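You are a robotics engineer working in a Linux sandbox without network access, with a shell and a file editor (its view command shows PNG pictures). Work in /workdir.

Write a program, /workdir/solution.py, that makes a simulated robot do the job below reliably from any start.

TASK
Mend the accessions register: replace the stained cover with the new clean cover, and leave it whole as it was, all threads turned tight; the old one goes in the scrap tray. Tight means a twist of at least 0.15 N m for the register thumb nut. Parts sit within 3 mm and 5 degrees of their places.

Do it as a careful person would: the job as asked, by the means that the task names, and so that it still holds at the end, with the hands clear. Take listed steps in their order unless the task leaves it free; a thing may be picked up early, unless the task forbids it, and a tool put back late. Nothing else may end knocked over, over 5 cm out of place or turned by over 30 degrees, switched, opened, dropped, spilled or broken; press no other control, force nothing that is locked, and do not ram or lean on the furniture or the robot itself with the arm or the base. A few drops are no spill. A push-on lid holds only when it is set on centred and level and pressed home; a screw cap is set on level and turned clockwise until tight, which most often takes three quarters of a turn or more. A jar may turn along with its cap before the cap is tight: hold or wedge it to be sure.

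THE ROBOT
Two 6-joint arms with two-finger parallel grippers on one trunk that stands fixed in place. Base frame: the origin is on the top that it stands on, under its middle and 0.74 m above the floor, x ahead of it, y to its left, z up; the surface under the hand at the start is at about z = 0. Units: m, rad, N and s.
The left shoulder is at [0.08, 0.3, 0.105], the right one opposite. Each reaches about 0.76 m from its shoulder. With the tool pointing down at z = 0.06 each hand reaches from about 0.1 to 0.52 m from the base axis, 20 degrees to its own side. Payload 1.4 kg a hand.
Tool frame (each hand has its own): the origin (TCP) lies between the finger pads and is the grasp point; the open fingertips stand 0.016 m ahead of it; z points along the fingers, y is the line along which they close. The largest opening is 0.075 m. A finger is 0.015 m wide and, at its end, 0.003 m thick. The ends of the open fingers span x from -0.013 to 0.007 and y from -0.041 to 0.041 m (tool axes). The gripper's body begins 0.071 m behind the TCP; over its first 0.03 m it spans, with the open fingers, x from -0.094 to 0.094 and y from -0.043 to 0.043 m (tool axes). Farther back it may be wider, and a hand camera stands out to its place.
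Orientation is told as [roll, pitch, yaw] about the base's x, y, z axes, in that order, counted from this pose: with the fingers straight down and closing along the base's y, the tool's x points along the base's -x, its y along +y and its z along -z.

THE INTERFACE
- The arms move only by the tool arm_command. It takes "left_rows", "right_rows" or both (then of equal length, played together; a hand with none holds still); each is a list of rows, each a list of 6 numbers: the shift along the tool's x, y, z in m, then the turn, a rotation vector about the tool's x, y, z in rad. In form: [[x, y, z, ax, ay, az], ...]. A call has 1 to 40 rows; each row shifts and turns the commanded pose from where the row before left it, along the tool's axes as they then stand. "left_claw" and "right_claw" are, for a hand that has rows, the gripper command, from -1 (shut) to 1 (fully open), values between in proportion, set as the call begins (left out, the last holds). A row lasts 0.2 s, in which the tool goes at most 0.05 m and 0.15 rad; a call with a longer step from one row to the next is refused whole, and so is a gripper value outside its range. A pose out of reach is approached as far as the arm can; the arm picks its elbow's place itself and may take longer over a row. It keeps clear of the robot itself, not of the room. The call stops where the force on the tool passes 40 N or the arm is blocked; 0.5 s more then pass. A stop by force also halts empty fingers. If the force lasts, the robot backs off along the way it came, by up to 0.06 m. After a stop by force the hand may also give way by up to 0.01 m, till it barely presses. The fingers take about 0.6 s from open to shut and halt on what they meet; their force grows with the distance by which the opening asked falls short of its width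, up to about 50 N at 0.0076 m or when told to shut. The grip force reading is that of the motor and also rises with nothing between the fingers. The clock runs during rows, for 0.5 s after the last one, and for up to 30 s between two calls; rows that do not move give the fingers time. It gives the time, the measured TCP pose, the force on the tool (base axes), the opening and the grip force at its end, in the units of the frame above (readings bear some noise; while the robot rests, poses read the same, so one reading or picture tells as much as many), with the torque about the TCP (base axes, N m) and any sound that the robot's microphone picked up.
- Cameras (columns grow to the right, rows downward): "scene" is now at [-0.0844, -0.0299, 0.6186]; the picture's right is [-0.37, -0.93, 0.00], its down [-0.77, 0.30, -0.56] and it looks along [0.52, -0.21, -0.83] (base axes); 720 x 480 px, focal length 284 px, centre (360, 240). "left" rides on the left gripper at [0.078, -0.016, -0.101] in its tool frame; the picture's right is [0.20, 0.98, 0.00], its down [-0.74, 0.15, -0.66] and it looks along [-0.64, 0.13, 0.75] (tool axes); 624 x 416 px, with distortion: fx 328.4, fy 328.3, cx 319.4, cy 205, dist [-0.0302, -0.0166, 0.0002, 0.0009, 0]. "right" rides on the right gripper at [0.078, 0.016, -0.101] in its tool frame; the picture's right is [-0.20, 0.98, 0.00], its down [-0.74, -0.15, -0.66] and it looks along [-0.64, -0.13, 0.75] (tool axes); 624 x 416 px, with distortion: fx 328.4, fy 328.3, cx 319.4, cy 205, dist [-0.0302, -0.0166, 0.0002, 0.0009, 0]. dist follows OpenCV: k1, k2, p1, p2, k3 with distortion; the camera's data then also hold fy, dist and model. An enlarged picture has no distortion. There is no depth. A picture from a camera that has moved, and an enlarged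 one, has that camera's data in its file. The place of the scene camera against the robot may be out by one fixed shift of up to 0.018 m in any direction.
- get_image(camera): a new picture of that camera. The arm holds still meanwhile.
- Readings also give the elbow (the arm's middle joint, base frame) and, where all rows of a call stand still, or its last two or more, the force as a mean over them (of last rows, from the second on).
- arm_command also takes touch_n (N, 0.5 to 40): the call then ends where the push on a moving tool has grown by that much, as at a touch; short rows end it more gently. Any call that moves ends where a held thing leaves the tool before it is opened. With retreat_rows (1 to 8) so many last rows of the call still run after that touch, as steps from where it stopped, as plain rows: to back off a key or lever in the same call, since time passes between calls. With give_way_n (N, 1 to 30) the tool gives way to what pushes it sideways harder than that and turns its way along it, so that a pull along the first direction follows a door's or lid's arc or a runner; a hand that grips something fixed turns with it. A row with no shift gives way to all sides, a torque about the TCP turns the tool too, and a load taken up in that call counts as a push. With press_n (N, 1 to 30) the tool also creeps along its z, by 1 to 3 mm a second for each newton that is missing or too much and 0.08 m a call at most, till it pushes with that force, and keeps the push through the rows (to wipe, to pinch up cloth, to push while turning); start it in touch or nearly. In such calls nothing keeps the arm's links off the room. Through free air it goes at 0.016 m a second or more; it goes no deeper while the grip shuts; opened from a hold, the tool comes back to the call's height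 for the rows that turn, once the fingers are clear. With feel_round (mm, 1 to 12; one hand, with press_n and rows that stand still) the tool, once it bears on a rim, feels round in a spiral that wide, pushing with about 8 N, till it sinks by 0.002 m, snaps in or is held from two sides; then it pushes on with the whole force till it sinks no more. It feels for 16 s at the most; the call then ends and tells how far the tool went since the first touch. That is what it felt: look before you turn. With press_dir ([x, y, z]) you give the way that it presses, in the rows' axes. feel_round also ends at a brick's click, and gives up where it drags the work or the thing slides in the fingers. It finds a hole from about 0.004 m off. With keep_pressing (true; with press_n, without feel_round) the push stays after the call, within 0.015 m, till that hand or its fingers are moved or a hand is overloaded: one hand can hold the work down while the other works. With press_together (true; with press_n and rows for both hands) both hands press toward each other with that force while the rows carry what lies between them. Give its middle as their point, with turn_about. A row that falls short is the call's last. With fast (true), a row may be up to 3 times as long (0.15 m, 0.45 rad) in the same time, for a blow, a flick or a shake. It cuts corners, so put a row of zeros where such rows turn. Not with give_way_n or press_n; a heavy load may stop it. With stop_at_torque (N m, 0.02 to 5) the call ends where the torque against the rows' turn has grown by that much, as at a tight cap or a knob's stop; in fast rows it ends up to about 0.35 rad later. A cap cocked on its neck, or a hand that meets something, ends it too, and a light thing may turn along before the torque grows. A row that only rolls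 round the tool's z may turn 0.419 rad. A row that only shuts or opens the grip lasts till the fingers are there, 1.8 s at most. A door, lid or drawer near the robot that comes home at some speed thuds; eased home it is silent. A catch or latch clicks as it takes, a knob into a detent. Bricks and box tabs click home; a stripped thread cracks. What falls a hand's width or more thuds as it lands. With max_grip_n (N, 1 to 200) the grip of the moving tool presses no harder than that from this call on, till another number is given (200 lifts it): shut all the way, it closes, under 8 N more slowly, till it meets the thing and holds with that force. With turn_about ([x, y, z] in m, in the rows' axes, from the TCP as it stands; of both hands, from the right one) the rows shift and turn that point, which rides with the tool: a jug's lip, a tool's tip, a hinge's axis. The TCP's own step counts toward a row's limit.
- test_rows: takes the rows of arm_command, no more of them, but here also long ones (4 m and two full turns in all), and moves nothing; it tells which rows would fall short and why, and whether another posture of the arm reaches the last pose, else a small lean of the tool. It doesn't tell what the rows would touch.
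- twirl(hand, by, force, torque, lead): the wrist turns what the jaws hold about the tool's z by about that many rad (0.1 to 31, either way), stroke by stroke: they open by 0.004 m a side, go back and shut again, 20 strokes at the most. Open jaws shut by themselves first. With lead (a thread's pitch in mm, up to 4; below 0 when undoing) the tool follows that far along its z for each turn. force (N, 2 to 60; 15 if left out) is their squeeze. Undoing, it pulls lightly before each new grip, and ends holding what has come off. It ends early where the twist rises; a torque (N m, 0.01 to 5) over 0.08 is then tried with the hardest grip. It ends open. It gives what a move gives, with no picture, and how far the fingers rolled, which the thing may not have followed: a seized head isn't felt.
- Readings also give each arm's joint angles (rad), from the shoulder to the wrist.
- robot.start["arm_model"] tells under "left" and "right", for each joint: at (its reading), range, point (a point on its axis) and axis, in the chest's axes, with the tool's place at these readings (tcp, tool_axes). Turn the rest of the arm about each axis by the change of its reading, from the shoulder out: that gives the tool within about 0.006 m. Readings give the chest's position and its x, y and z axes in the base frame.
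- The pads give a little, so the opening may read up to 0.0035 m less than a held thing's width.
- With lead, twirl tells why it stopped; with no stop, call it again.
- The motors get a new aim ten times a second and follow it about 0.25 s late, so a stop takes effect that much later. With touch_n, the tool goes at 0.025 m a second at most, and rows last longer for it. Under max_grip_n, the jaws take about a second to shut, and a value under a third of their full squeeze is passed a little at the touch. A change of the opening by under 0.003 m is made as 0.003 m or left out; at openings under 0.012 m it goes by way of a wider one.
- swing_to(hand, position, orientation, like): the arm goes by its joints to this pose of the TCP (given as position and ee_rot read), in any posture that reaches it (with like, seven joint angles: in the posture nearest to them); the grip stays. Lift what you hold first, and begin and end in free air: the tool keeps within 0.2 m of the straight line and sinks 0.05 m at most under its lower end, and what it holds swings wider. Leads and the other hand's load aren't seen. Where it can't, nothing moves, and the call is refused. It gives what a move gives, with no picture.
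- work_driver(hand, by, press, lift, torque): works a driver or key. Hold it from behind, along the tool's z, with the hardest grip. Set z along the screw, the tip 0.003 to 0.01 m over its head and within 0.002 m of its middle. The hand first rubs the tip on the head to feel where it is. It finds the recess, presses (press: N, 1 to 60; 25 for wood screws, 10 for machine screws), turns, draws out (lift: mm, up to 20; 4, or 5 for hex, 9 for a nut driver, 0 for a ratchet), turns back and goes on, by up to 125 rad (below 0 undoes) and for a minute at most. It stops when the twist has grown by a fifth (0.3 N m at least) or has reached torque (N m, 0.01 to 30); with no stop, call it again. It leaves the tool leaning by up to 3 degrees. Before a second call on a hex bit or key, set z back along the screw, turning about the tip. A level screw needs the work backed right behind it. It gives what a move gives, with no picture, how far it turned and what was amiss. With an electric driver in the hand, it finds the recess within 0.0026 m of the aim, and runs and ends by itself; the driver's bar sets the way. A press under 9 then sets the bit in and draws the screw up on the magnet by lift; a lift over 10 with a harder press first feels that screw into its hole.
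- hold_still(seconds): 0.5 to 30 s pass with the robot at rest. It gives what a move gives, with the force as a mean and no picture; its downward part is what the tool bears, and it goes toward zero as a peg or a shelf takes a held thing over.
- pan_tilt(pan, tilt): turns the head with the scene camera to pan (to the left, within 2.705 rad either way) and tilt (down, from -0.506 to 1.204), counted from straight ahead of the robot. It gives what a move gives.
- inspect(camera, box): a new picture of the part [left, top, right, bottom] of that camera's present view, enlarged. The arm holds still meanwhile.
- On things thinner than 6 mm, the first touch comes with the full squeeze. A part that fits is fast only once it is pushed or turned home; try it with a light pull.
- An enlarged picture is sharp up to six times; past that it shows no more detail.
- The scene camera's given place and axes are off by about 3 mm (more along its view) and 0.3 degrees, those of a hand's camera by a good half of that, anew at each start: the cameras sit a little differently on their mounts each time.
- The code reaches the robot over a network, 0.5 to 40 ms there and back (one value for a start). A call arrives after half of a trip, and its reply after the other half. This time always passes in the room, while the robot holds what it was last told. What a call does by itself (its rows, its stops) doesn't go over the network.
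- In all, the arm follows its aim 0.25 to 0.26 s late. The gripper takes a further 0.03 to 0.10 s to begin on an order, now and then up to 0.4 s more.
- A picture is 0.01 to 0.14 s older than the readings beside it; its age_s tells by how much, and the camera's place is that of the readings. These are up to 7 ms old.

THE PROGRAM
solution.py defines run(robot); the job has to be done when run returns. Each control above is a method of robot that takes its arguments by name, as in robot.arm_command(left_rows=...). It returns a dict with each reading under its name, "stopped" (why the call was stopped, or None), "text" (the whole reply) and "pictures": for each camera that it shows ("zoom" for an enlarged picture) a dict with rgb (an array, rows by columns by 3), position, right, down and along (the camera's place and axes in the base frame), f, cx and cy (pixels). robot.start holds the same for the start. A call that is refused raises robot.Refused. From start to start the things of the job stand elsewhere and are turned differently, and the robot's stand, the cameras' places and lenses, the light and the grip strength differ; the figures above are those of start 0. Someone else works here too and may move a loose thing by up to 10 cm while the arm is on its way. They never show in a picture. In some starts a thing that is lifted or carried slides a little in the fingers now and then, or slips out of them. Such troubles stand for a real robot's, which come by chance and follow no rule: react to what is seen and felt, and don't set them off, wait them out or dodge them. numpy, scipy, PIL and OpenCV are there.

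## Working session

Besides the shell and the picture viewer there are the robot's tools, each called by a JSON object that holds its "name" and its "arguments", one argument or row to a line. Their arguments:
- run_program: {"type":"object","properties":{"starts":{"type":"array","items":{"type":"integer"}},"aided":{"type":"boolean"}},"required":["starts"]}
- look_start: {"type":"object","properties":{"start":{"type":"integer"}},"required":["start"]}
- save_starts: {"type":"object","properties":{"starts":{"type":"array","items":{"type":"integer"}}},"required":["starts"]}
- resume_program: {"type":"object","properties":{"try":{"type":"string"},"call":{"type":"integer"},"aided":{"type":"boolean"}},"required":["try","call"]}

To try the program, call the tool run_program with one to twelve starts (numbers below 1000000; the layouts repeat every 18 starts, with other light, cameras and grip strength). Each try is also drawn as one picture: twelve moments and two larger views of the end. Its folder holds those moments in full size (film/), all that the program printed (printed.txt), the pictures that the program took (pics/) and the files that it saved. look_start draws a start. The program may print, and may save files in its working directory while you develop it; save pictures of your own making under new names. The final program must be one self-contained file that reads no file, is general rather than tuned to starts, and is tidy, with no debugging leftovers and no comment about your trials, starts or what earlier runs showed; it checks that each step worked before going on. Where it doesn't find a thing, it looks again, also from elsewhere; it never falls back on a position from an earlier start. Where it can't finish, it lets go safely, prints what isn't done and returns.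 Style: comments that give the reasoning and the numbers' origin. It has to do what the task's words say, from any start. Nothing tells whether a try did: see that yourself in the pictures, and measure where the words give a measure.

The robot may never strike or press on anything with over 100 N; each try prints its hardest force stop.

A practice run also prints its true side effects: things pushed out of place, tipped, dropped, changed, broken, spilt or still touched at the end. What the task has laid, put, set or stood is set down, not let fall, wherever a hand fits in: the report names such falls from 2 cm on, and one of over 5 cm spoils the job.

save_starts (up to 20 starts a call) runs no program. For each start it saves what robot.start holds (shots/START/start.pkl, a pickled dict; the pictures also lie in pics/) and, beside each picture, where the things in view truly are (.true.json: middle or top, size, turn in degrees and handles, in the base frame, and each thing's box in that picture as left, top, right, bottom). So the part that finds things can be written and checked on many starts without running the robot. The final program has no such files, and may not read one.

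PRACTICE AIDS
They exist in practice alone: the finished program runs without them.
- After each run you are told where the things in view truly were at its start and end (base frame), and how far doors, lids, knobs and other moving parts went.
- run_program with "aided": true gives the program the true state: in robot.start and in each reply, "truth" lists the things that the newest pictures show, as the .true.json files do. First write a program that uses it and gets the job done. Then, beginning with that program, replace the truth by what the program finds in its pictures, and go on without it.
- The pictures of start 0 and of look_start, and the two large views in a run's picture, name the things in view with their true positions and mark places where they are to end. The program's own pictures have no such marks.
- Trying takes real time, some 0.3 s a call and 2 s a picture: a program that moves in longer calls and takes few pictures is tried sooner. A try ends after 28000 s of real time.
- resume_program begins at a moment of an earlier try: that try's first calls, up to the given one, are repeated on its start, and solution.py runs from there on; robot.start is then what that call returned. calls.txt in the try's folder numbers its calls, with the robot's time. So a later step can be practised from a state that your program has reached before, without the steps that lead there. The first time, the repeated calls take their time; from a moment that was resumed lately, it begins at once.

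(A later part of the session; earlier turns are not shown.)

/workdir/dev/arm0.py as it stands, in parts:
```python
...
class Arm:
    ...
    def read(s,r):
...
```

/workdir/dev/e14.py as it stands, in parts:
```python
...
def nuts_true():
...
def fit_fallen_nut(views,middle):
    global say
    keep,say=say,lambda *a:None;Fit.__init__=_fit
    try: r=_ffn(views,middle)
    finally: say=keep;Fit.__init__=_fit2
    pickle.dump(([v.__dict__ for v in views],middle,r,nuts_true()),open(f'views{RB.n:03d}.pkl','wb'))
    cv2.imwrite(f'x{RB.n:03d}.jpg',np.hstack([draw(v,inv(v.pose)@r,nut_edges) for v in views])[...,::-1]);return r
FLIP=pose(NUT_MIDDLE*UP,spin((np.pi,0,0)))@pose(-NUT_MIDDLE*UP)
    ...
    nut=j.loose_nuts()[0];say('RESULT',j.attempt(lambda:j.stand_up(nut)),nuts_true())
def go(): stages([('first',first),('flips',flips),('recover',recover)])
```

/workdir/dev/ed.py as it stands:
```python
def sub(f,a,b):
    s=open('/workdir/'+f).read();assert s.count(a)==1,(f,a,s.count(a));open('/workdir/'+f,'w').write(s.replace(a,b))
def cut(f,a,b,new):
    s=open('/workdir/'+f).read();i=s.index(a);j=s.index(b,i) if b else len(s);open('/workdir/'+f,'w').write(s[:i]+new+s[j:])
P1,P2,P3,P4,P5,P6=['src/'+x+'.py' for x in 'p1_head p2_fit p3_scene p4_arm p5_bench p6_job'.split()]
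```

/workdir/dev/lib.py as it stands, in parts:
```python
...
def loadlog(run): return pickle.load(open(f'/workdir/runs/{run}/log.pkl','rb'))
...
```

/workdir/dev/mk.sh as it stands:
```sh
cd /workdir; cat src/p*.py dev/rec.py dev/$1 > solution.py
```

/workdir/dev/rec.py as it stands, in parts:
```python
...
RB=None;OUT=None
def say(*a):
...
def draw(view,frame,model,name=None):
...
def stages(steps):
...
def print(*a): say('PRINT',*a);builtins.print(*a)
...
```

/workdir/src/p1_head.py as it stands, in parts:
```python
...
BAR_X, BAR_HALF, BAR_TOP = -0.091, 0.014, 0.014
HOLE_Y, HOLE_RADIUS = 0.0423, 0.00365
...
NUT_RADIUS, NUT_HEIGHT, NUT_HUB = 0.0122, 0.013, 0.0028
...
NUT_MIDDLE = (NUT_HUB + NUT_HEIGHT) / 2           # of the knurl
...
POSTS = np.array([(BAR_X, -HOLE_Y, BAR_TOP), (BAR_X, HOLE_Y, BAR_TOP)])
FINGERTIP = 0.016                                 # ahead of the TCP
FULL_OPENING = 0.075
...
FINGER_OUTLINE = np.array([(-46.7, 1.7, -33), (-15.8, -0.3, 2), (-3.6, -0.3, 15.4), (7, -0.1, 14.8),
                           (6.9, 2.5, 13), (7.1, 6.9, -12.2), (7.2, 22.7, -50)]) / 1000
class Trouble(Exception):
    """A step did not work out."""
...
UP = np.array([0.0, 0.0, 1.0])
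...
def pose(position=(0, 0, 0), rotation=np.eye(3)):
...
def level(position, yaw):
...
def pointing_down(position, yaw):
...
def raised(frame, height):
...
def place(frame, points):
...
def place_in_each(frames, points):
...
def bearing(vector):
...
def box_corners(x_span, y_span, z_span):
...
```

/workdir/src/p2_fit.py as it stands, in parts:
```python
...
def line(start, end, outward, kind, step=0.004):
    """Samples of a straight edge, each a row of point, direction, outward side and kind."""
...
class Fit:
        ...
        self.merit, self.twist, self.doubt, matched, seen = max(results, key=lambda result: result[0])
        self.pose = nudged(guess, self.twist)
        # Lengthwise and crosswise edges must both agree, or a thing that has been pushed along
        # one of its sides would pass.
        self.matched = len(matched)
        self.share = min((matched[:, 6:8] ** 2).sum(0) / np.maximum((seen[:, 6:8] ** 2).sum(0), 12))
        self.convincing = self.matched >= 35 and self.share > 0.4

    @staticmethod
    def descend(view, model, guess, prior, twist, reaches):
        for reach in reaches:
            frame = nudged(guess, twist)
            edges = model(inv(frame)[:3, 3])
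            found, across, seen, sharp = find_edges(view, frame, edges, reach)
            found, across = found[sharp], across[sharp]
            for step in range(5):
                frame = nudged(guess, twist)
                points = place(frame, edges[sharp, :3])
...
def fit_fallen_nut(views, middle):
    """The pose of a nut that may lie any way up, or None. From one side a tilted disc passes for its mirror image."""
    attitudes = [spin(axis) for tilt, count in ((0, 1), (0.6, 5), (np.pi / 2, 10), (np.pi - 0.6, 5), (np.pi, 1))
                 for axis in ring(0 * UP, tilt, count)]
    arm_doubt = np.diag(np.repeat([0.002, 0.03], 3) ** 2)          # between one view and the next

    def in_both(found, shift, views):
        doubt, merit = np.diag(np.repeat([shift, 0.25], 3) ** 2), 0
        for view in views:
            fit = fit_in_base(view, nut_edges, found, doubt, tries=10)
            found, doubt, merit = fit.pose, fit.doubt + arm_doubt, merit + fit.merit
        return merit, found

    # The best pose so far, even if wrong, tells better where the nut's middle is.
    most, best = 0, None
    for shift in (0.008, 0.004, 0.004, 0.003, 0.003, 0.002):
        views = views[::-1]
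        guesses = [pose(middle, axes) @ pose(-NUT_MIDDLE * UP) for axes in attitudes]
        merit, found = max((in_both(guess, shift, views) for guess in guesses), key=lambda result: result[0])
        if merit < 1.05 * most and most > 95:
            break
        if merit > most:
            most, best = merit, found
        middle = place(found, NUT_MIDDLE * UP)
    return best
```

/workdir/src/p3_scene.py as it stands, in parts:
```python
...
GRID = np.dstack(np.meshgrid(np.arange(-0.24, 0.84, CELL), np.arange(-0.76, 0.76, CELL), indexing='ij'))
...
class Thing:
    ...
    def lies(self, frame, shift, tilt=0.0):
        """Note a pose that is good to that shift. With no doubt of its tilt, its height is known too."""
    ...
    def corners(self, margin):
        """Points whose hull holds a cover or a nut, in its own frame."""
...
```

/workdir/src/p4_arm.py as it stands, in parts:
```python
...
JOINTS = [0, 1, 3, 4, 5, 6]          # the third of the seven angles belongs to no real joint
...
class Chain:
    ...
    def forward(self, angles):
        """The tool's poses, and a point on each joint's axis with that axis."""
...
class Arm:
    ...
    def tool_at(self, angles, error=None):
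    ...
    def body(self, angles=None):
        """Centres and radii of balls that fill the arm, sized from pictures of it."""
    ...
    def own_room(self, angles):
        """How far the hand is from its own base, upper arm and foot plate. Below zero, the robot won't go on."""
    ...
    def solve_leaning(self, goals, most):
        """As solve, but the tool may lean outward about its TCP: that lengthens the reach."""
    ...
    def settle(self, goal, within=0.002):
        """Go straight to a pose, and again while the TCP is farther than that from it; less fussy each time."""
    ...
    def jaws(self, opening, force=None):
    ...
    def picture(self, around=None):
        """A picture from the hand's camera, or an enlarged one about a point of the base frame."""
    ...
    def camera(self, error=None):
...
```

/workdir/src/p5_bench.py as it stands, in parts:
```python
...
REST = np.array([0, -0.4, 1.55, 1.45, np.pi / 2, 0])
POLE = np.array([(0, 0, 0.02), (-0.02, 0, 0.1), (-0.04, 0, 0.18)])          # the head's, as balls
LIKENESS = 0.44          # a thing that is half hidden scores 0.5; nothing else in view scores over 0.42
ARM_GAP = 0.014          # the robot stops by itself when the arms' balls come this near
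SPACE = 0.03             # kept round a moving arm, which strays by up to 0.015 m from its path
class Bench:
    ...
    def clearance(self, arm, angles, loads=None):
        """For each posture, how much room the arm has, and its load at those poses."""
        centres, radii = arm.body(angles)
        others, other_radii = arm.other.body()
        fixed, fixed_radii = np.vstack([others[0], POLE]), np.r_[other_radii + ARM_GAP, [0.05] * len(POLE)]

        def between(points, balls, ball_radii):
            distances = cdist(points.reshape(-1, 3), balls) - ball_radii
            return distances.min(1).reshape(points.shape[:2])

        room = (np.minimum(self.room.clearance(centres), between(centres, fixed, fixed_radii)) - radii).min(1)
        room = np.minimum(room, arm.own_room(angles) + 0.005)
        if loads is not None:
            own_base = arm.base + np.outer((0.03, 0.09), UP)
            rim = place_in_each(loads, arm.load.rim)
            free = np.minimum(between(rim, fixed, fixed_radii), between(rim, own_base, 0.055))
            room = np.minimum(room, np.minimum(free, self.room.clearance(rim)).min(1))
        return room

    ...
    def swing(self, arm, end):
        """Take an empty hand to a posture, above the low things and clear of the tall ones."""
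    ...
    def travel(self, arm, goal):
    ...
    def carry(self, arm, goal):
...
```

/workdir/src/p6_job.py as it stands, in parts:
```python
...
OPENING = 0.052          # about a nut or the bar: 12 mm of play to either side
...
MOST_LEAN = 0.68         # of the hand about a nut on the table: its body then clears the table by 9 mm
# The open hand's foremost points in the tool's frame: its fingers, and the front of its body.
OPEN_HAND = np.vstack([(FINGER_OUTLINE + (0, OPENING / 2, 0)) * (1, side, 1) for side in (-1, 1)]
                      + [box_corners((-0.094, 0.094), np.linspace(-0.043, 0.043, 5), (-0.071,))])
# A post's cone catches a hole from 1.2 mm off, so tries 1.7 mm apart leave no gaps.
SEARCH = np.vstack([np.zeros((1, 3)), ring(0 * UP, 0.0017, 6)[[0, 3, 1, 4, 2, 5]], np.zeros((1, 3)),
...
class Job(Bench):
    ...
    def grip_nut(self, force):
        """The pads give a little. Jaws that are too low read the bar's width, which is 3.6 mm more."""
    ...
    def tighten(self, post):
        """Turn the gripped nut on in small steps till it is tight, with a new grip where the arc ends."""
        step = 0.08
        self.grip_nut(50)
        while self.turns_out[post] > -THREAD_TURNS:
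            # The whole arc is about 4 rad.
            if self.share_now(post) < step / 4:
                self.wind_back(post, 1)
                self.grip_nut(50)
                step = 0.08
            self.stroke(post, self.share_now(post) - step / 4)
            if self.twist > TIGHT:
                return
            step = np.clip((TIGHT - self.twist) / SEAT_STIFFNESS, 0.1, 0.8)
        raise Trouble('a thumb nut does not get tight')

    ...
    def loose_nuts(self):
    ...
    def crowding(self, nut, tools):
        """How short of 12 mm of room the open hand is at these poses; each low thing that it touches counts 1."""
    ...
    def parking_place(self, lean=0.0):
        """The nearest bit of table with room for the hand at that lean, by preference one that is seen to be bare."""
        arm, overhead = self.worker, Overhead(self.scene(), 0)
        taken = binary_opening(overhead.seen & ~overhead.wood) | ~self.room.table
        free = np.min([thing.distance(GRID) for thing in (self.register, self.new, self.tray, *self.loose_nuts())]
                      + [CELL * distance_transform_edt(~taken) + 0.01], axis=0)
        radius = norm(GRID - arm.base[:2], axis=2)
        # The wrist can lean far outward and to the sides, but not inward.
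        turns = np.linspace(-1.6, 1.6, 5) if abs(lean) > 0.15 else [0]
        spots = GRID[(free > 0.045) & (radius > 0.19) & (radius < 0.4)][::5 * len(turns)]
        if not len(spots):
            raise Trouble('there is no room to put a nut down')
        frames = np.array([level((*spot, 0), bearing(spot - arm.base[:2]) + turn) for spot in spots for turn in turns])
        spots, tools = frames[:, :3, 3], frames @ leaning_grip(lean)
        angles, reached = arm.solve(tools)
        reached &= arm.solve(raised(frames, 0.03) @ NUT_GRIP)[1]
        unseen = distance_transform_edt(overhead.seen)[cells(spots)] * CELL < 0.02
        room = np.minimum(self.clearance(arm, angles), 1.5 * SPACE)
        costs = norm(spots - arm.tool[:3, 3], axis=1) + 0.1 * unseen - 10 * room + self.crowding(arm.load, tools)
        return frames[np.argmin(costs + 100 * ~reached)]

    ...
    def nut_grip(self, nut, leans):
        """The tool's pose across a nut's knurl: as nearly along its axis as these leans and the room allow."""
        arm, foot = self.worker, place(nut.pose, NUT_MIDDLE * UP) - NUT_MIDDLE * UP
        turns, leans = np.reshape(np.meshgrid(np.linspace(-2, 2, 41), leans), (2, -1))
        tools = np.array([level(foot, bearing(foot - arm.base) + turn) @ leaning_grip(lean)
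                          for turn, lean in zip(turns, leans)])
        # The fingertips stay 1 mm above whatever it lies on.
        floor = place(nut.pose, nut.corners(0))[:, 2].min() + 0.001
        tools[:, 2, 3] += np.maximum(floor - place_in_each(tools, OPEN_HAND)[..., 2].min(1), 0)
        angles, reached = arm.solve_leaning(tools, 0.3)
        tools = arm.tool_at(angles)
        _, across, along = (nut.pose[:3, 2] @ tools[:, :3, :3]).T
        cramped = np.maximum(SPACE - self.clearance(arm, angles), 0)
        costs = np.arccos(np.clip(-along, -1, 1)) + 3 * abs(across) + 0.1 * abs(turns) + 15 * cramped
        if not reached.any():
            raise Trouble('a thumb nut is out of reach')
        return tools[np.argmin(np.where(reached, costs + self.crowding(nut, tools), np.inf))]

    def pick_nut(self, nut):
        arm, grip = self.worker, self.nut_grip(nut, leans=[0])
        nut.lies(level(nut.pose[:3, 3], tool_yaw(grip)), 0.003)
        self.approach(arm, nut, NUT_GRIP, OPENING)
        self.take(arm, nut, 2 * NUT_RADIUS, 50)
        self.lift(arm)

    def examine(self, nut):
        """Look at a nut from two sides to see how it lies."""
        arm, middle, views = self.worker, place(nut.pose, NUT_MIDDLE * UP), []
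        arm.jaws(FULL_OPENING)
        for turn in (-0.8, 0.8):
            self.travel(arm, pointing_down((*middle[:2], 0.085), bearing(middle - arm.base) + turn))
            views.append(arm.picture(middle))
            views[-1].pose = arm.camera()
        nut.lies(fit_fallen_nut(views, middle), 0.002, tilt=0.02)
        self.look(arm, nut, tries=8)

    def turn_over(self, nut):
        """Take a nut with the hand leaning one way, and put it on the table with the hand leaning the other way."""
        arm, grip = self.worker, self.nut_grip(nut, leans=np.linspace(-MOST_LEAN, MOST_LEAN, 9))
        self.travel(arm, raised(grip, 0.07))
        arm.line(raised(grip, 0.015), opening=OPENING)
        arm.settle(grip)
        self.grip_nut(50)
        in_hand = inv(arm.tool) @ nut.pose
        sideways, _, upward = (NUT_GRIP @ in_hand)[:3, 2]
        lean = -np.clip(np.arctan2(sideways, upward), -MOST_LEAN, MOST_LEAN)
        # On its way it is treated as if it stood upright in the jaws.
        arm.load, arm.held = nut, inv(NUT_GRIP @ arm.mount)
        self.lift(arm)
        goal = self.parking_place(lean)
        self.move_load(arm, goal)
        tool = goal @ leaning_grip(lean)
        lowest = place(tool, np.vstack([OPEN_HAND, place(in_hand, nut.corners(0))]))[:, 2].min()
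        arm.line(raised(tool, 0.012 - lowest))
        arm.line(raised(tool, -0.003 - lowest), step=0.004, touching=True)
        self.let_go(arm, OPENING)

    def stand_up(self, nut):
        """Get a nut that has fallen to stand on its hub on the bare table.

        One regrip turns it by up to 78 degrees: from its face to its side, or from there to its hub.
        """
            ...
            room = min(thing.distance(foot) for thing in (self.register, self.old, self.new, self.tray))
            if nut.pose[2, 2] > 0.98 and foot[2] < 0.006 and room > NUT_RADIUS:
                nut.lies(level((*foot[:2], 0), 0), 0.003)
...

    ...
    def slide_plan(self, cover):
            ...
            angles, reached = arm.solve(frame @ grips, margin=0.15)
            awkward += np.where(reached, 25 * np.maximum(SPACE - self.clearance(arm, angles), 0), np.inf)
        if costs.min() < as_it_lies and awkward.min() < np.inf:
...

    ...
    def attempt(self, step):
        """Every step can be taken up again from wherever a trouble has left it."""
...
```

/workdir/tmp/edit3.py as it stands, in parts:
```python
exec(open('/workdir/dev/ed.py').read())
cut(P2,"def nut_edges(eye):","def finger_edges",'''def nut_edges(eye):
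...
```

```bash
cd /workdir; cat > tmp/edit4.py <<'E'
exec(open('/workdir/dev/ed.py').read())
sub(P2,'''        middle = place(found, NUT_MIDDLE * UP)
    return best
''','''        middle = place(found, NUT_MIDDLE * UP)
    return best if most > 80 else None
''')
sub(P2,"    # The best pose so far, even if wrong, tells better where the nut's middle is.\n","    # A round's best pose, even if wrong, tells better where the middle is. The right one has a merit of 95 to 170.\n")
sub(P5,"POLE = np.array([(0, 0, 0.02), (-0.02, 0, 0.1), (-0.04, 0, 0.18)])          # the head's, as balls\n",
"POLE = np.array([(0, 0, 0.02), (-0.02, 0, 0.1), (-0.04, 0, 0.18)])          # the head's, as balls\nPOLE_RADIUS = 0.075      # the robot stops by itself when a hand comes this near to them\n")
sub(P5,"[0.05] * len(POLE)","[POLE_RADIUS] * len(POLE)")
sub(P5,'''    @staticmethod
    def routes(''','''    def cramped(self, arm, angles):
        return np.maximum(SPACE - self.clearance(arm, angles), 0)

    @staticmethod
    def routes(''')
sub(P6,"25 * np.maximum(SPACE - self.clearance(arm, angles), 0), np.inf)","25 * self.cramped(arm, angles), np.inf)")
cut(P6,"# The open hand's foremost points","# A post's cone",'''# The open hand's foremost points in the tool's frame: its fingertips, and the front of its body with the jaws' slides.
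FINGERTIPS = box_corners((-0.013, -0.003, 0.007), (-OPENING / 2 - 0.003, OPENING / 2 + 0.003), (FINGERTIP,))
OPEN_HAND = np.vstack([FINGERTIPS, box_corners((-0.094, 0.094), np.linspace(-0.07, 0.07, 7), (-0.071,)),
                       *[(FINGER_OUTLINE + (0, OPENING / 2, 0)) * (1, side, 1) for side in (-1, 1)]])
''')
sub(P6,"        spots = GRID[(free > 0.045) & (radius > 0.19) & (radius < 0.4)][::5 * len(turns)]\n",
"        spots = GRID[(free > 0.045) & (radius > 0.19) & (radius < 0.4) & (norm(GRID, axis=2) > 0.17)][::5 * len(turns)]\n")
cut(P6,"        # The fingertips stay 1 mm above","    def pick_nut",'''        floor = place(nut.pose, nut.corners(0))[:, 2].min()
        tools[:, 2, 3] += floor - place_in_each(tools, FINGERTIPS)[..., 2].min(1)
        angles, reached = arm.solve_leaning(tools, 0.3)
        if not reached.any():
            raise Trouble('a thumb nut is out of reach')
        tools = arm.tool_at(angles)
        _, across, along = (nut.pose[:3, 2] @ tools[:, :3, :3]).T
        costs = np.arccos(np.clip(-along, -1, 1)) + 3 * abs(across) + 0.1 * abs(turns) + 25 * self.cramped(arm, angles)
        return tools[np.argmin(costs + self.crowding(nut, raised(tools, 0.003)) + 100 * ~reached)]

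''')
sub(P6,'''"""The tool's pose across a nut's knurl: as nearly along its axis as these leans and the room allow."""''',
'''"""A tool pose across a nut's knurl, tips on what it lies on: as near its axis as the leans and room allow."""''')
cut(P6,"        arm, middle, views = self.worker, place(nut.pose, NUT_MIDDLE * UP), []","        self.grip_nut(50)\n        in_hand",'''        arm, middle, views = self.worker, place(nut.pose, NUT_MIDDLE * UP), []
        turns = np.linspace(-2, 2, 11)
        tools = [pointing_down((*middle[:2], 0.085), bearing(middle - arm.base) + turn) for turn in turns]
        angles, reached = arm.solve_leaning(tools, 0.7)
        costs = 0.1 * turns ** 2 + 25 * self.cramped(arm, angles) + 100 * ~reached
        pair = np.argmin(costs[:-4] + costs[4:]) + np.array([0, 4])
        if not reached[pair].all():
            raise Trouble('a thumb nut is out of reach')
        arm.jaws(FULL_OPENING)
        for posture in angles[pair]:
            self.swing(arm, posture)
            views.append(arm.picture(middle))
            views[-1].pose = arm.camera()
        found = fit_fallen_nut(views, middle)
        if found is None:
            raise Trouble('a thumb nut cannot be made out')
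        nut.lies(found, 0.002, tilt=0.02)

    def turn_over(self, nut):
        """Take a nut with the hand leaning one way, and put it on the table with the hand leaning the other way."""
        arm, grip = self.worker, self.nut_grip(nut, leans=np.linspace(-MOST_LEAN, MOST_LEAN, 9))
        self.travel(arm, raised(grip, 0.07))
        arm.line(raised(grip, 0.025), opening=OPENING)
        arm.settle(raised(grip, 0.01))
        # Its height is known only to 4 mm, so the fingertips feel for what it lies on.
        arm.line(raised(grip, -0.004), step=0.004, touching=True)
''')
sub(P6,"np.vstack([OPEN_HAND, place(in_hand, nut.corners(0))])","np.vstack([FINGERTIPS, place(in_hand, nut.corners(0))])")
sub(P6,"if nut.pose[2, 2] > 0.98 and foot[2] < 0.006 and room > NUT_RADIUS:","if nut.pose[2, 2] > 0.98 and foot[2] < 0.008 and room > NUT_RADIUS:")
E
python tmp/edit4.py; python dev/plan.py 2>&1 | cut -c1-200
```

```text
0  [r t0.00 y-2 r0.32>0.28 c88 o89] |  [l t0.00 y-2 r0.30>0.43 c30 o102]
1  [r t0.30 y-3 r0.52>0.29 c33 o74] |  [l t0.00 y-2 r0.28>0.40 c15 o103]
2  [r t0.30 y-7 r0.48>0.29 c64 o113] |  [l t0.00 y2 r0.23>0.15 c34 o29 via [0.3  0.33 0.  ] 22] [l t0.00 y-2 r0.16>0.38 c37 o32]
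3  [r t0.30 y-7 r0.47>0.29 c60 o113] |  [l t0.00 y-2 r0.14>0.38 c21 o16]
4  [r t0.15 y-0 r0.48>0.29 c43 o85] |  [l t0.00 y-2 r0.27>0.29 c67 o75]
5  [r t0.00 y-2 r0.37>0.28 c56 o79] |  [r t0.15 y-4 r0.48>0.33 c17 o87]
6  [l t0.45 y-9 r0.39>0.52 c36 o160] |  [l t0.00 y-2 r0.27>0.38 c56 o86]
7  [r t0.30 y-7 r0.48>0.29 c72 o113] |  [l t0.00 y-2 r0.36>0.37 c76 o104]
8  [l t0.30 y-7 r0.20>0.50 c28 o79] |  [l t0.00 y-2 r0.21>0.24 c46 o49]
9  [l t0.45 y-9 r0.29>0.52 c38 o100] |  [l t0.30 y-3 r0.16>0.17 c26 o21 via [0.29 0.42 0.  ] 45] [l t0.00 y-2 r0.17>0.32 c37 o32]
10  [r t0.15 y-4 r0.46>0.29 c40 o111] |  slide [0.06 0.  ] at [0. 0.] [l t0.00 y-2 r0.17>0.35 c32 o40]
11  [l t0.30 y-7 r0.26>0.48 c76 o113] |  [l t0.00 y-2 r0.27>0.29 c56 o80]
12  [r t0.15 y-4 r0.41>0.29 c79 o116] |  slide [0.06 0.  ] at [0. 0.] [l t0.00 y2 r0.19>0.33 c32 o39]
13  [l t0.00 y-2 r0.40>0.37 c44 o102] |  slide [-0.11  0.05] at [0. 0.] [l t0.00 y-2 r0.47>0.38 c118 o113]
14  [l t0.30 y-7 r0.25>0.50 c28 o119] |  [l t0.00 y2 r0.20>0.16 c36 o31 via [0.27 0.43 0.  ] 45] [l t0.00 y-2 r0.16>0.29 c24 o19]
15  [r t0.45 y-9 r0.51>0.29 c33 o105] |  [l t0.00 y-2 r0.41>0.33 c20 o65]
16  [l t0.00 y-2 r0.38>0.39 c56 o104 via [ 0.34 -0.02  0.02] -113] [r t0.00 y2 r0.48>0.29 c57 o89] |  [l t0.00 y-2 r0.19>0.38 c60 o57]
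17  [l t0.00 y-2 r0.41>0.37 c44 o112] |  slide [-0.09  0.  ] at [0. 0.] [l t0.15 y-4 r0.48>0.36 c104 o138]
```

```bash
cd /workdir; python - <<'E'
s=open('dev/e14.py').read()
s=s[:s.index('def go():')]+'''
def drop(j,k):
    rng=np.random.default_rng([k,SEED,int(abs(RB.start['right_position'][0])*1e4)])
    nut=j.loose_nuts()[0];post=j.nuts.index(nut);arm=j.worker;side=np.sign(POSTS[post,1])
    kind=rng.choice(['bar','post','edge','end','board'])
    spot={'bar':(BAR_X+.014+rng.uniform(-.002,.008),side*rng.uniform(0.01,.06)),'post':(BAR_X+rng.normal(0,.006),side*HOLE_Y+rng.normal(0,.006)),
          'edge':(rng.uniform(-.07,0),side*(.075+rng.uniform(-.003,.006))),'end':(-.105+rng.uniform(-.006,.003),side*rng.uniform(0.01,.07)),'board':(rng.uniform(-.05,.02),rng.uniform(-.04,.04))}[kind]
    def f():
        if not nut.witness: j.stand_up(nut)
        j.pick_nut(nut);p=place(j.register.pose,(*spot,0));j.carry(arm,level(p,bearing(p-arm.base)))
    if not j.attempt(f): raise Exception('gave up')
    arm.jaws(.05);say('DROPPED',kind)
    def g():
        if not done: done.append(1);raise Trouble('dropped')
        if not nut.witness: j.stand_up(nut)
    done=[];n=RB.n;ok=j.attempt(g);say('RESULT',ok,RB.n-n,nuts_true())
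    if not ok: raise Exception('gave up')
SEED=0
def go(): stages([('first',first),('flips',flips),('recover',recover)]+[(f'drop{k}',lambda j,k=k:drop(j,k)) for k in range(4)])
'''
s=s.replace("    cv2.imwrite(f'x{RB.n:03d}.jpg',np.hstack([draw(v,inv(v.pose)@r,nut_edges) for v","    cv2.imwrite(f'x{RB.n:03d}.jpg',np.hstack([draw(v,inv(v.pose)@(pose(middle) if r is None else r),nut_edges) for v")
open('dev/e14.py','w').write(s)
E
bash dev/mk.sh e14.py; cat > dev/g.sh <<'E'
for d in /workdir/runs/$1*; do echo == $d; grep -E "PRINT|STOP|EXAM|RESULT|NOTE|DROPPED${2:+|$2}" $d/trace.txt | cut -c1-170; done
E
```

```text
(no output)
```

{"name": "run_program", "arguments": {
  "starts": [0,2,9,14],
  "aided": true
}}

```text
start 0: the program ran to its end; ended at 1021 s after 409 calls; force stops 0; side effects: none; picture: runs/039_start0/film.png
truly, at the start (base frame, m): accessions register middle [0.253, -0.129, 0.023], turned -86.0 degrees; clean cover middle [0.222, 0.139, 0.007], turned 178.0 degrees; register thumb nut middle [0.205, -0.042, 0.042], turned -86.0 degrees; register thumb nut middle [0.288, -0.035, 0.042], turned -86.0 degrees; stained cover middle [0.253, -0.129, 0.029], turned -86.0 degrees; scrap tray top [0.34, -0.38, 0.004], turned -90.0 degrees; scrap tray middle [0.34, -0.38, 0.012], turned -90.0 degrees; register leaflet middle [0.536, 0.083, 0.133], turned -71.0 degrees
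truly, at the end (base frame, m): accessions register middle [0.254, -0.129, 0.023], turned -86.0 degrees; clean cover middle [0.222, 0.139, 0.007], turned 178.0 degrees; register thumb nut middle [0.372, 0.044, 0.007], turned -163.0 degrees; register thumb nut middle [0.289, -0.035, 0.042], turned -86.0 degrees; stained cover middle [0.254, -0.129, 0.029], turned -86.0 degrees; scrap tray top [0.34, -0.38, 0.004], turned -90.0 degrees; register leaflet middle [0.536, 0.083, 0.133], turned -71.0 degrees; scrap tray middle [0.34, -0.38, 0.012], turned -90.0 degrees
Trouble: dropped
Trouble: dropped
Trouble: dropped
Trouble: dropped

start 2: the program ran to its end; ended at 232 s after 103 calls; force stops 0; side effects: none; picture: runs/039_start2/film.png
truly, at the start (base frame, m): accessions register middle [0.347, 0.01, 0.023], turned -85.0 degrees; clean cover middle [0.299, 0.289, 0.007], turned 69.0 degrees; register thumb nut middle [0.297, 0.097, 0.042], turned -85.0 degrees; register thumb nut middle [0.38, 0.105, 0.042], turned -85.0 degrees; stained cover middle [0.347, 0.01, 0.029], turned -85.0 degrees; scrap tray top [0.34, -0.28, 0.004], turned -90.0 degrees; scrap tray middle [0.34, -0.28, 0.012], turned -90.0 degrees; register leaflet middle [0.604, 0.128, 0.133], turned -91.0 degrees
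truly, at the end (base frame, m): accessions register middle [0.347, 0.011, 0.023], turned -85.0 degrees; clean cover middle [0.299, 0.289, 0.007], turned 69.0 degrees; register thumb nut middle [0.219, 0.099, 0.007], turned 23.0 degrees; register thumb nut middle [0.381, 0.105, 0.042], turned -85.0 degrees; stained cover middle [0.347, 0.011, 0.029], turned -85.0 degrees; scrap tray top [0.34, -0.28, 0.004], turned -90.0 degrees; scrap tray middle [0.34, -0.28, 0.012], turned -90.0 degrees; register leaflet middle [0.604, 0.128, 0.133], turned -91.0 degrees
lution.py", line 2176, in run
    try: go()
    def go(): stages([('first',first),('flips',flips),('recover',recover)]+[(f'drop{k}',lambda j,k=k:drop(j,k)) for k in range(4)])
  File "solution.py", line 2171, in stages
  File "solution.py", line 2234, in flips
    j.examine(nut);nut.pose=nut.pose@FLIP;j.turn_over(nut);j.survey([nut])
  File "solution.py", line 1723, in turn_over
    self.grip_nut(50)
    raise Trouble('the jaws missed a thumb nut')
<run_path>.Trouble: the jaws missed a thumb nut

start 9: the program ran to its end; ended at 1005 s after 405 calls; force stops 0; side effects: none; picture: runs/039_start9/film.png
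truly, at the start (base frame, m): accessions register middle [0.341, 0.112, 0.023], turned -93.0 degrees; clean cover middle [0.246, 0.377, 0.007], turned 71.0 degrees; register thumb nut middle [0.303, 0.204, 0.042], turned -93.0 degrees; register thumb nut middle [0.387, 0.201, 0.042], turned -93.0 degrees; stained cover middle [0.341, 0.112, 0.029], turned -93.0 degrees; scrap tray top [0.34, -0.23, 0.004], turned -90.0 degrees; scrap tray middle [0.34, -0.23, 0.012], turned -90.0 degrees; register leaflet middle [0.579, 0.176, 0.133], turned -94.0 degrees
truly, at the end (base frame, m): accessions register middle [0.342, 0.111, 0.023], turned -92.0 degrees; clean cover middle [0.246, 0.377, 0.007], turned 71.0 degrees; register thumb nut middle [0.22, 0.124, 0.007], turned -127.0 degrees; register thumb nut middle [0.387, 0.201, 0.043], turned -92.0 degrees; stained cover middle [0.341, 0.111, 0.029], turned -92.0 degrees; scrap tray top [0.34, -0.23, 0.004], turned -90.0 degrees; scrap tray middle [0.34, -0.23, 0.012], turned -90.0 degrees; register leaflet middle [0.579, 0.176, 0.133], turned -94.0 degrees
Trouble: dropped
Trouble: dropped
Trouble: dropped
Trouble: dropped

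start 14: the program ran to its end; ended at 227 s after 99 calls; force stops 0; side effects: none; picture: runs/039_start14/film.png
truly, at the start (base frame, m): accessions register middle [0.294, 0.078, 0.023], turned -82.0 degrees; clean cover middle [0.27, 0.35, 0.007], turned 85.0 degrees; register thumb nut middle [0.24, 0.162, 0.042], turned -82.0 degrees; register thumb nut middle [0.323, 0.173, 0.042], turned -82.0 degrees; stained cover middle [0.294, 0.078, 0.029], turned -82.0 degrees; scrap tray top [0.29, -0.23, 0.004], turned -90.0 degrees; scrap tray middle [0.29, -0.23, 0.012], turned -90.0 degrees; register leaflet middle [0.554, 0.155, 0.133], turned -88.0 degrees
truly, at the end (base frame, m): accessions register middle [0.293, 0.077, 0.023], turned -82.0 degrees; clean cover middle [0.27, 0.35, 0.007], turned 85.0 degrees; register thumb nut middle [0.156, 0.107, 0.007], turned 152.0 degrees; register thumb nut middle [0.323, 0.173, 0.042], turned -82.0 degrees; stained cover middle [0.293, 0.077, 0.029], turned -82.0 degrees; scrap tray top [0.29, -0.23, 0.004], turned -90.0 degrees; scrap tray middle [0.29, -0.23, 0.012], turned -90.0 degrees; register leaflet middle [0.554, 0.155, 0.133], turned -88.0 degrees
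lution.py", line 2176, in run
    try: go()
    def go(): stages([('first',first),('flips',flips),('recover',recover)]+[(f'drop{k}',lambda j,k=k:drop(j,k)) for k in range(4)])
  File "solution.py", line 2171, in stages
  File "solution.py", line 2234, in flips
    j.examine(nut);nut.pose=nut.pose@FLIP;j.turn_over(nut);j.survey([nut])
  File "solution.py", line 1723, in turn_over
    self.grip_nut(50)
    raise Trouble('the jaws missed a thumb nut')
<run_path>.Trouble: the jaws missed a thumb nut
```

```bash
cd /workdir; bash dev/g.sh 039 | sed 's/, (\[[0-9, -]*42\], 0)//; s/(\[[0-9, -]*42\], 0), //'
```

```text
== /workdir/runs/039_start0
[90 205] EXAM from [173.  16.   8.] to [171.9  16.4   7.1] tilt 0 true [([182, 19, 7], 0)]
[111 264] EXAM from [311. 269.   8.] to [301.4 265.    5.4] tilt 90 true [([314, 263, 13], 90)]
[133 318] EXAM from [275. 264.   8.] to [267.3 266.    4.9] tilt 179 true [([282, 265, 7], 180)]
[155 374] EXAM from [266. 372.   8.] to [254.  366.    6.2] tilt 91 true [([268, 366, 13], 90)]
[176 441] EXAM from [258. 337.   8.] to [248.7 337.1   3.3] tilt 1 true [([263, 335, 7], 0)]
[177 441] RESULT True [([263, 335, 7], 0)]
[190 475] DROPPED end
[190 475] PRINT Trouble: dropped
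[192 478] STOP stopped in row 14 (left hand): the force on the tool changed by as much as was asked; the commanded pose now l
[207 507] EXAM from [212.  10.   8.] to [209.7   6.8   7.5] tilt 179 true [([222, -26, 64], 1)]
[228 567] EXAM from [291. 264.   8.] to [281.9 260.2   9.4] tilt 91 true [([293, 262, 13], 90)]
[249 626] EXAM from [255. 349.   8.] to [246.3 349.2   6.6] tilt 2 true [([260, 346, 7], 0)]
[250 626] RESULT True 60 [([260, 346, 7], 0)]
[264 661] DROPPED board
[264 661] PRINT Trouble: dropped
[283 703] EXAM from [ 213. -143.   33.] to [ 215.2 -145.3   37.4] tilt 1 true [([221, -142, 32], 0)]
[304 765] EXAM from [174.  22.   8.] to [171.6  15.5   9.8] tilt 1 true [([181, 21, 7], 0)]
[305 765] RESULT True 41 [([181, 21, 7], 0)]
[318 796] DROPPED post
[318 796] PRINT Trouble: dropped
[320 799] STOP stopped in row 12 (left hand): the force on the tool changed by as much as was asked; the commanded pose now l
[334 827] EXAM from [206. -32.  44.] to [203.7 -36.6  49.7] tilt 34 true [([213, -33, 46], 35)]
[355 887] EXAM from [199.  26.   8.] to [195.5  20.5   9.8] tilt 1 true [([206, 25, 7], 0)]
[356 887] RESULT True 38 [([206, 25, 7], 0)]
[369 919] DROPPED post
[369 919] PRINT Trouble: dropped
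[371 923] STOP stopped in row 14 (left hand): the force on the tool changed by as much as was asked; the commanded pose now l
[385 952] EXAM from [204. -29.  44.] to [202.6 -32.1  46.2] tilt 1 true [([213, -28, 43], 0)]
[407 1009] EXAM from [366.  44.   8.] to [362.4  42.9   6.3] tilt 2 true [([372, 44, 7], 0)]
[408 1009] RESULT True 39 [([372, 44, 7], 0)]
== /workdir/runs/039_start14
[84 200] EXAM from [148. 100.   8.] to [146.4  99.8   7.8] tilt 0 true [([156, 107, 7], 0)]
[87 216] NOTE left hand out of reach, approa row 2 (row 2: the arm would meet the robot's body; short by 0.009 m and 0.017 rad)
[89 217] NOTE left hand out of reach, approa row 1 (row 1: the arm would meet the robot's body; short by 0.006 m and 0.017 rad)
[91 219] NOTE left hand out of reach, approa row 1 (row 1: the arm would meet the robot's body; short by 0.008 m and 0.017 rad)
[93 221] NOTE left hand out of reach, approa row 1 (row 1: the arm would meet the robot's body; short by 0.008 m and 0.017 rad)
[95 223] NOTE left hand out of reach, approa row 1 (row 1: the arm would meet the robot's body; short by 0.008 m and 0.017 rad)
[97 224] NOTE left hand out of reach, approa row 1 (row 1: the arm would meet the robot's body; short by 0.006 m and 0.017 rad)
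[99 227] PRINT lution.py", line 2176, in run
== /workdir/runs/039_start2
[88 205] EXAM from [214. 104.   8.] to [211.5 102.2   7.6] tilt 0 true [([219, 99, 7], 0)]
[91 221] NOTE left hand out of reach, approa row 2 (row 2: the arm would meet the robot's body; short by 0.003 m and 0.0 rad)
[93 223] NOTE left hand out of reach, approa row 1 (row 1: the arm would meet the robot's body; short by 0.009 m and 0.017 rad)
[95 224] NOTE left hand out of reach, approa row 1 (row 1: the arm would meet the robot's body; short by 0.009 m and 0.017 rad)
[97 226] NOTE left hand out of reach, approa row 1 (row 1: the arm would meet the robot's body; short by 0.009 m and 0.017 rad)
[99 228] NOTE left hand out of reach, approa row 1 (row 1: the arm would meet the robot's body; short by 0.009 m and 0.017 rad)
[101 230] NOTE left hand out of reach, approa row 1 (row 1: the arm would meet the robot's body; short by 0.009 m and 0.017 rad)
[103 232] PRINT lution.py", line 2176, in run
== /workdir/runs/039_start9
[91 211] EXAM from [341. 272.   8.] to [341.7 270.1   8.2] tilt 2 true [([342, 259, 7], 0)]
[112 267] EXAM from [215. 162.   8.] to [213.3 160.    8.2] tilt 90 true [([214, 150, 13], 90)]
[134 322] EXAM from [204.  73.   8.] to [205.7  70.3   9.4] tilt 179 true [([205, 62, 7], 180), ([387, 199, 43], 0)]
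[155 382] EXAM from [179. 139.   8.] to [178.9 134.2  10.2] tilt 91 true [([176, 124, 13], 90), ([387, 199, 43], 0)]
[176 446] EXAM from [196. 132.   8.] to [196.1 126.    8.2] tilt 1 true [([196, 119, 7], 0), ([387, 199, 43], 0)]
[177 446] RESULT True [([196, 119, 7], 0), ([387, 199, 43], 0)]
[190 477] DROPPED bar
[190 477] PRINT Trouble: dropped
[192 480] STOP stopped in row 13 (left hand): the force on the tool changed by as much as was asked; the commanded pose now l
[207 506] EXAM from [290. 194.  33.] to [286.8 184.3  37.1] tilt 91 true [([286, 178, 38], 90), ([387, 199, 43], 0)]
[228 579] EXAM from [219. 163.   8.] to [217.8 157.4   8.3] tilt 1 true [([218, 151, 7], 0), ([388, 200, 43], 0)]
[229 579] RESULT True 39 [([218, 151, 7], 0), ([388, 200, 43], 0)]
[242 610] DROPPED end
[242 610] PRINT Trouble: dropped
[244 614] STOP stopped in row 14 (left hand): the force on the tool changed by as much as was asked; the commanded pose now l
[258 638] EXAM from [335. 265.   8.] to [336.1 265.7   7.8] tilt 177 true [([337, 255, 7], 180), ([388, 200, 43], 0)]
[279 701] EXAM from [353. 357.   8.] to [345.9 357.6  11.2] tilt 90 true [([351, 344, 12], 90), ([388, 200, 43], 0)]
[300 755] EXAM from [364. 339.   8.] to [363.5 339.4   8.5] tilt 3 true [([364, 327, 7], 0), ([388, 200, 43], 0)]
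[301 755] RESULT True 59 [([364, 327, 7], 0), ([388, 200, 43], 0)]
[314 786] DROPPED edge
[314 786] PRINT Trouble: dropped
[316 790] STOP stopped in row 14 (left hand): the force on the tool changed by as much as was asked; the commanded pose now l
[330 814] EXAM from [275. 194.  33.] to [273.5 191.6  36.8] tilt 44 true [([273, 181, 36], 44), ([388, 200, 43], 0)]
[351 876] EXAM from [217. 139.   8.] to [216.  134.6   8.8] tilt 1 true [([217, 127, 7], 0), ([387, 201, 43], 0)]
[352 876] RESULT True 38 [([217, 127, 7], 0), ([387, 201, 43], 0)]
[366 909] DROPPED board
[366 909] PRINT Trouble: dropped
[368 912] STOP stopped in row 11 (left hand): the force on the tool changed by as much as was asked; the commanded pose now l
[382 938] EXAM from [348. 136.  33.] to [346.5 132.7  34.7] tilt 1 true [([347, 124, 32], 0), ([387, 201, 43], 0)]
[403 992] EXAM from [221. 136.   8.] to [219.9 131.2   8.8] tilt 1 true [([220, 124, 7], 0), ([387, 201, 43], 0)]
[404 992] RESULT True 38 [([220, 124, 7], 0), ([387, 201, 43], 0)]
```

```bash
cd /workdir; cat > tmp/t.py <<'E'
exec(open('/workdir/dev/lib.py').read())
class U(pickle.Unpickler):
    def persistent_load(s,p): return None if p[0]=='rb' else globals()[p[1]]
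jobs=[U(open(f,'rb')).load() for f in sorted(glob.glob('tmp/ck/*.pkl'),key=os.path.getmtime)[-20:]]
for s in (2,14):
    L=loadlog(f'039_start{s}')
    j=[x[0] for x in jobs if x[1]=='first' and np.allclose(x[3]['left_position'],L['start']['left_position'])][-1];a=j.worker
    for e in L['log']:
        if "robot's body" in e['r'].get('text',''):
            q=np.array(e['r']['left_joint angles'])[JOINTS];c,r=a.body(q[None]);c=c[0]-a.error[a.SHIFT];d=cdist(c,POLE)-r[:,None]-.075;i=np.unravel_index(d.argmin(),d.shape)
            T=a.chain.forward(q)[0][0];P=place(T,OPEN_HAND)-a.chain.base
            print(s,e['n'],'pole %.0f'%(d.min()*1e3),'own %.0f'%(a.own_room(q[None])[0]*1e3),'tcp',T[:3,3]-a.chain.base,'z',T[:3,2],'xup %.2f'%T[2,0],q)
    print((np.c_[c-a.chain.base,r][-10:]*1e3).round());print((P[6:20]*1e3).round().tolist(),a.chain.base)
E
python tmp/t.py; grep -h -B1 -A3 "robot's body" runs/03[0-6]*/trace.txt | grep NOTE | wc -l
```

```text
2 91 pole 102 own 23 tcp [ 0.143 -0.202  0.046] z [ 0.412 -0.5   -0.762] xup -0.64 [ 0.958 -0.539  2.649  0.328  1.62   0.171]
2 93 pole 101 own 23 tcp [ 0.143 -0.202  0.045] z [ 0.412 -0.501 -0.761] xup -0.64 [ 0.958 -0.539  2.653  0.323  1.62   0.169]
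2 95 pole 101 own 23 tcp [ 0.143 -0.202  0.045] z [ 0.412 -0.501 -0.761] xup -0.64 [ 0.958 -0.539  2.653  0.323  1.62   0.169]
2 97 pole 101 own 23 tcp [ 0.143 -0.202  0.045] z [ 0.412 -0.501 -0.761] xup -0.64 [ 0.958 -0.539  2.653  0.323  1.62   0.169]
2 99 pole 101 own 23 tcp [ 0.143 -0.202  0.045] z [ 0.412 -0.501 -0.761] xup -0.64 [ 0.958 -0.539  2.653  0.323  1.62   0.169]
2 101 pole 101 own 23 tcp [ 0.143 -0.202  0.045] z [ 0.412 -0.501 -0.761] xup -0.64 [ 0.958 -0.539  2.653  0.323  1.62   0.169]
[[  71. -103.  255.   45.]
 [ 114. -166.  221.   45.]
 [ 106. -150.  180.   45.]
 [ 127. -173.  141.   52.]
 [  89. -131.  109.   35.]
 [  40. -105.   81.   28.]
 [ 149. -149.   90.   30.]
 [ 102. -192.   90.   30.]
 [ 161. -173.   41.   18.]
 [ 125. -207.   41.   18.]]
[[117.0, -264.0, 164.0], [134.0, -248.0, 163.0], [151.0, -231.0, 161.0], [167.0, -215.0, 159.0], [184.0, -199.0, 158.0], [201.0, -183.0, 156.0], [217.0, -166.0, 154.0], [11.0, -167.0, 43.0], [27.0, -151.0, 42.0], [44.0, -135.0, 40.0], [61.0, -119.0, 38.0], [77.0, -102.0, 36.0], [94.0, -86.0, 35.0], [111.0, -70.0, 33.0]] [0.06 0.3  0.  ]
14 87 pole 59 own 26 tcp [ 0.081 -0.194  0.042] z [ 0.446 -0.442 -0.778] xup -0.63 [ 1.351 -0.651  2.681  0.515  1.916  0.487]
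14 89 pole 59 own 26 tcp [ 0.081 -0.194  0.042] z [ 0.444 -0.442 -0.779] xup -0.63 [ 1.349 -0.651  2.681  0.515  1.913  0.487]
14 91 pole 58 own 27 tcp [ 0.081 -0.195  0.042] z [ 0.442 -0.445 -0.779] xup -0.63 [ 1.349 -0.651  2.681  0.513  1.911  0.487]
14 93 pole 58 own 27 tcp [ 0.081 -0.195  0.042] z [ 0.442 -0.445 -0.779] xup -0.63 [ 1.349 -0.651  2.681  0.513  1.911  0.487]
14 95 pole 58 own 27 tcp [ 0.081 -0.195  0.042] z [ 0.442 -0.445 -0.779] xup -0.63 [ 1.349 -0.651  2.681  0.513  1.911  0.487]
14 97 pole 58 own 27 tcp [ 0.081 -0.195  0.042] z [ 0.442 -0.445 -0.779] xup -0.63 [ 1.349 -0.651  2.681  0.513  1.911  0.485]
[[  23. -102.  260.   45.]
 [  39. -174.  219.   45.]
 [  42. -150.  181.   45.]
 [  65. -171.  142.   52.]
 [  24. -133.  110.   35.]
 [ -27. -111.   82.   28.]
 [  85. -144.   91.   30.]
 [  42. -192.   90.   30.]
 [ 100. -167.   42.   18.]
 [  67. -204.   41.   18.]]
[[55.0, -264.0, 158.0], [71.0, -247.0, 157.0], [87.0, -230.0, 157.0], [103.0, -213.0, 156.0], [119.0, -196.0, 156.0], [135.0, -180.0, 155.0], [152.0, -163.0, 155.0], [-52.0, -164.0, 40.0], [-36.0, -147.0, 39.0], [-20.0, -130.0, 39.0], [-4.0, -113.0, 38.0], [12.0, -97.0, 38.0], [28.0, -80.0, 38.0], [44.0, -63.0, 37.0]] [0.06 0.3  0.  ]
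0
```

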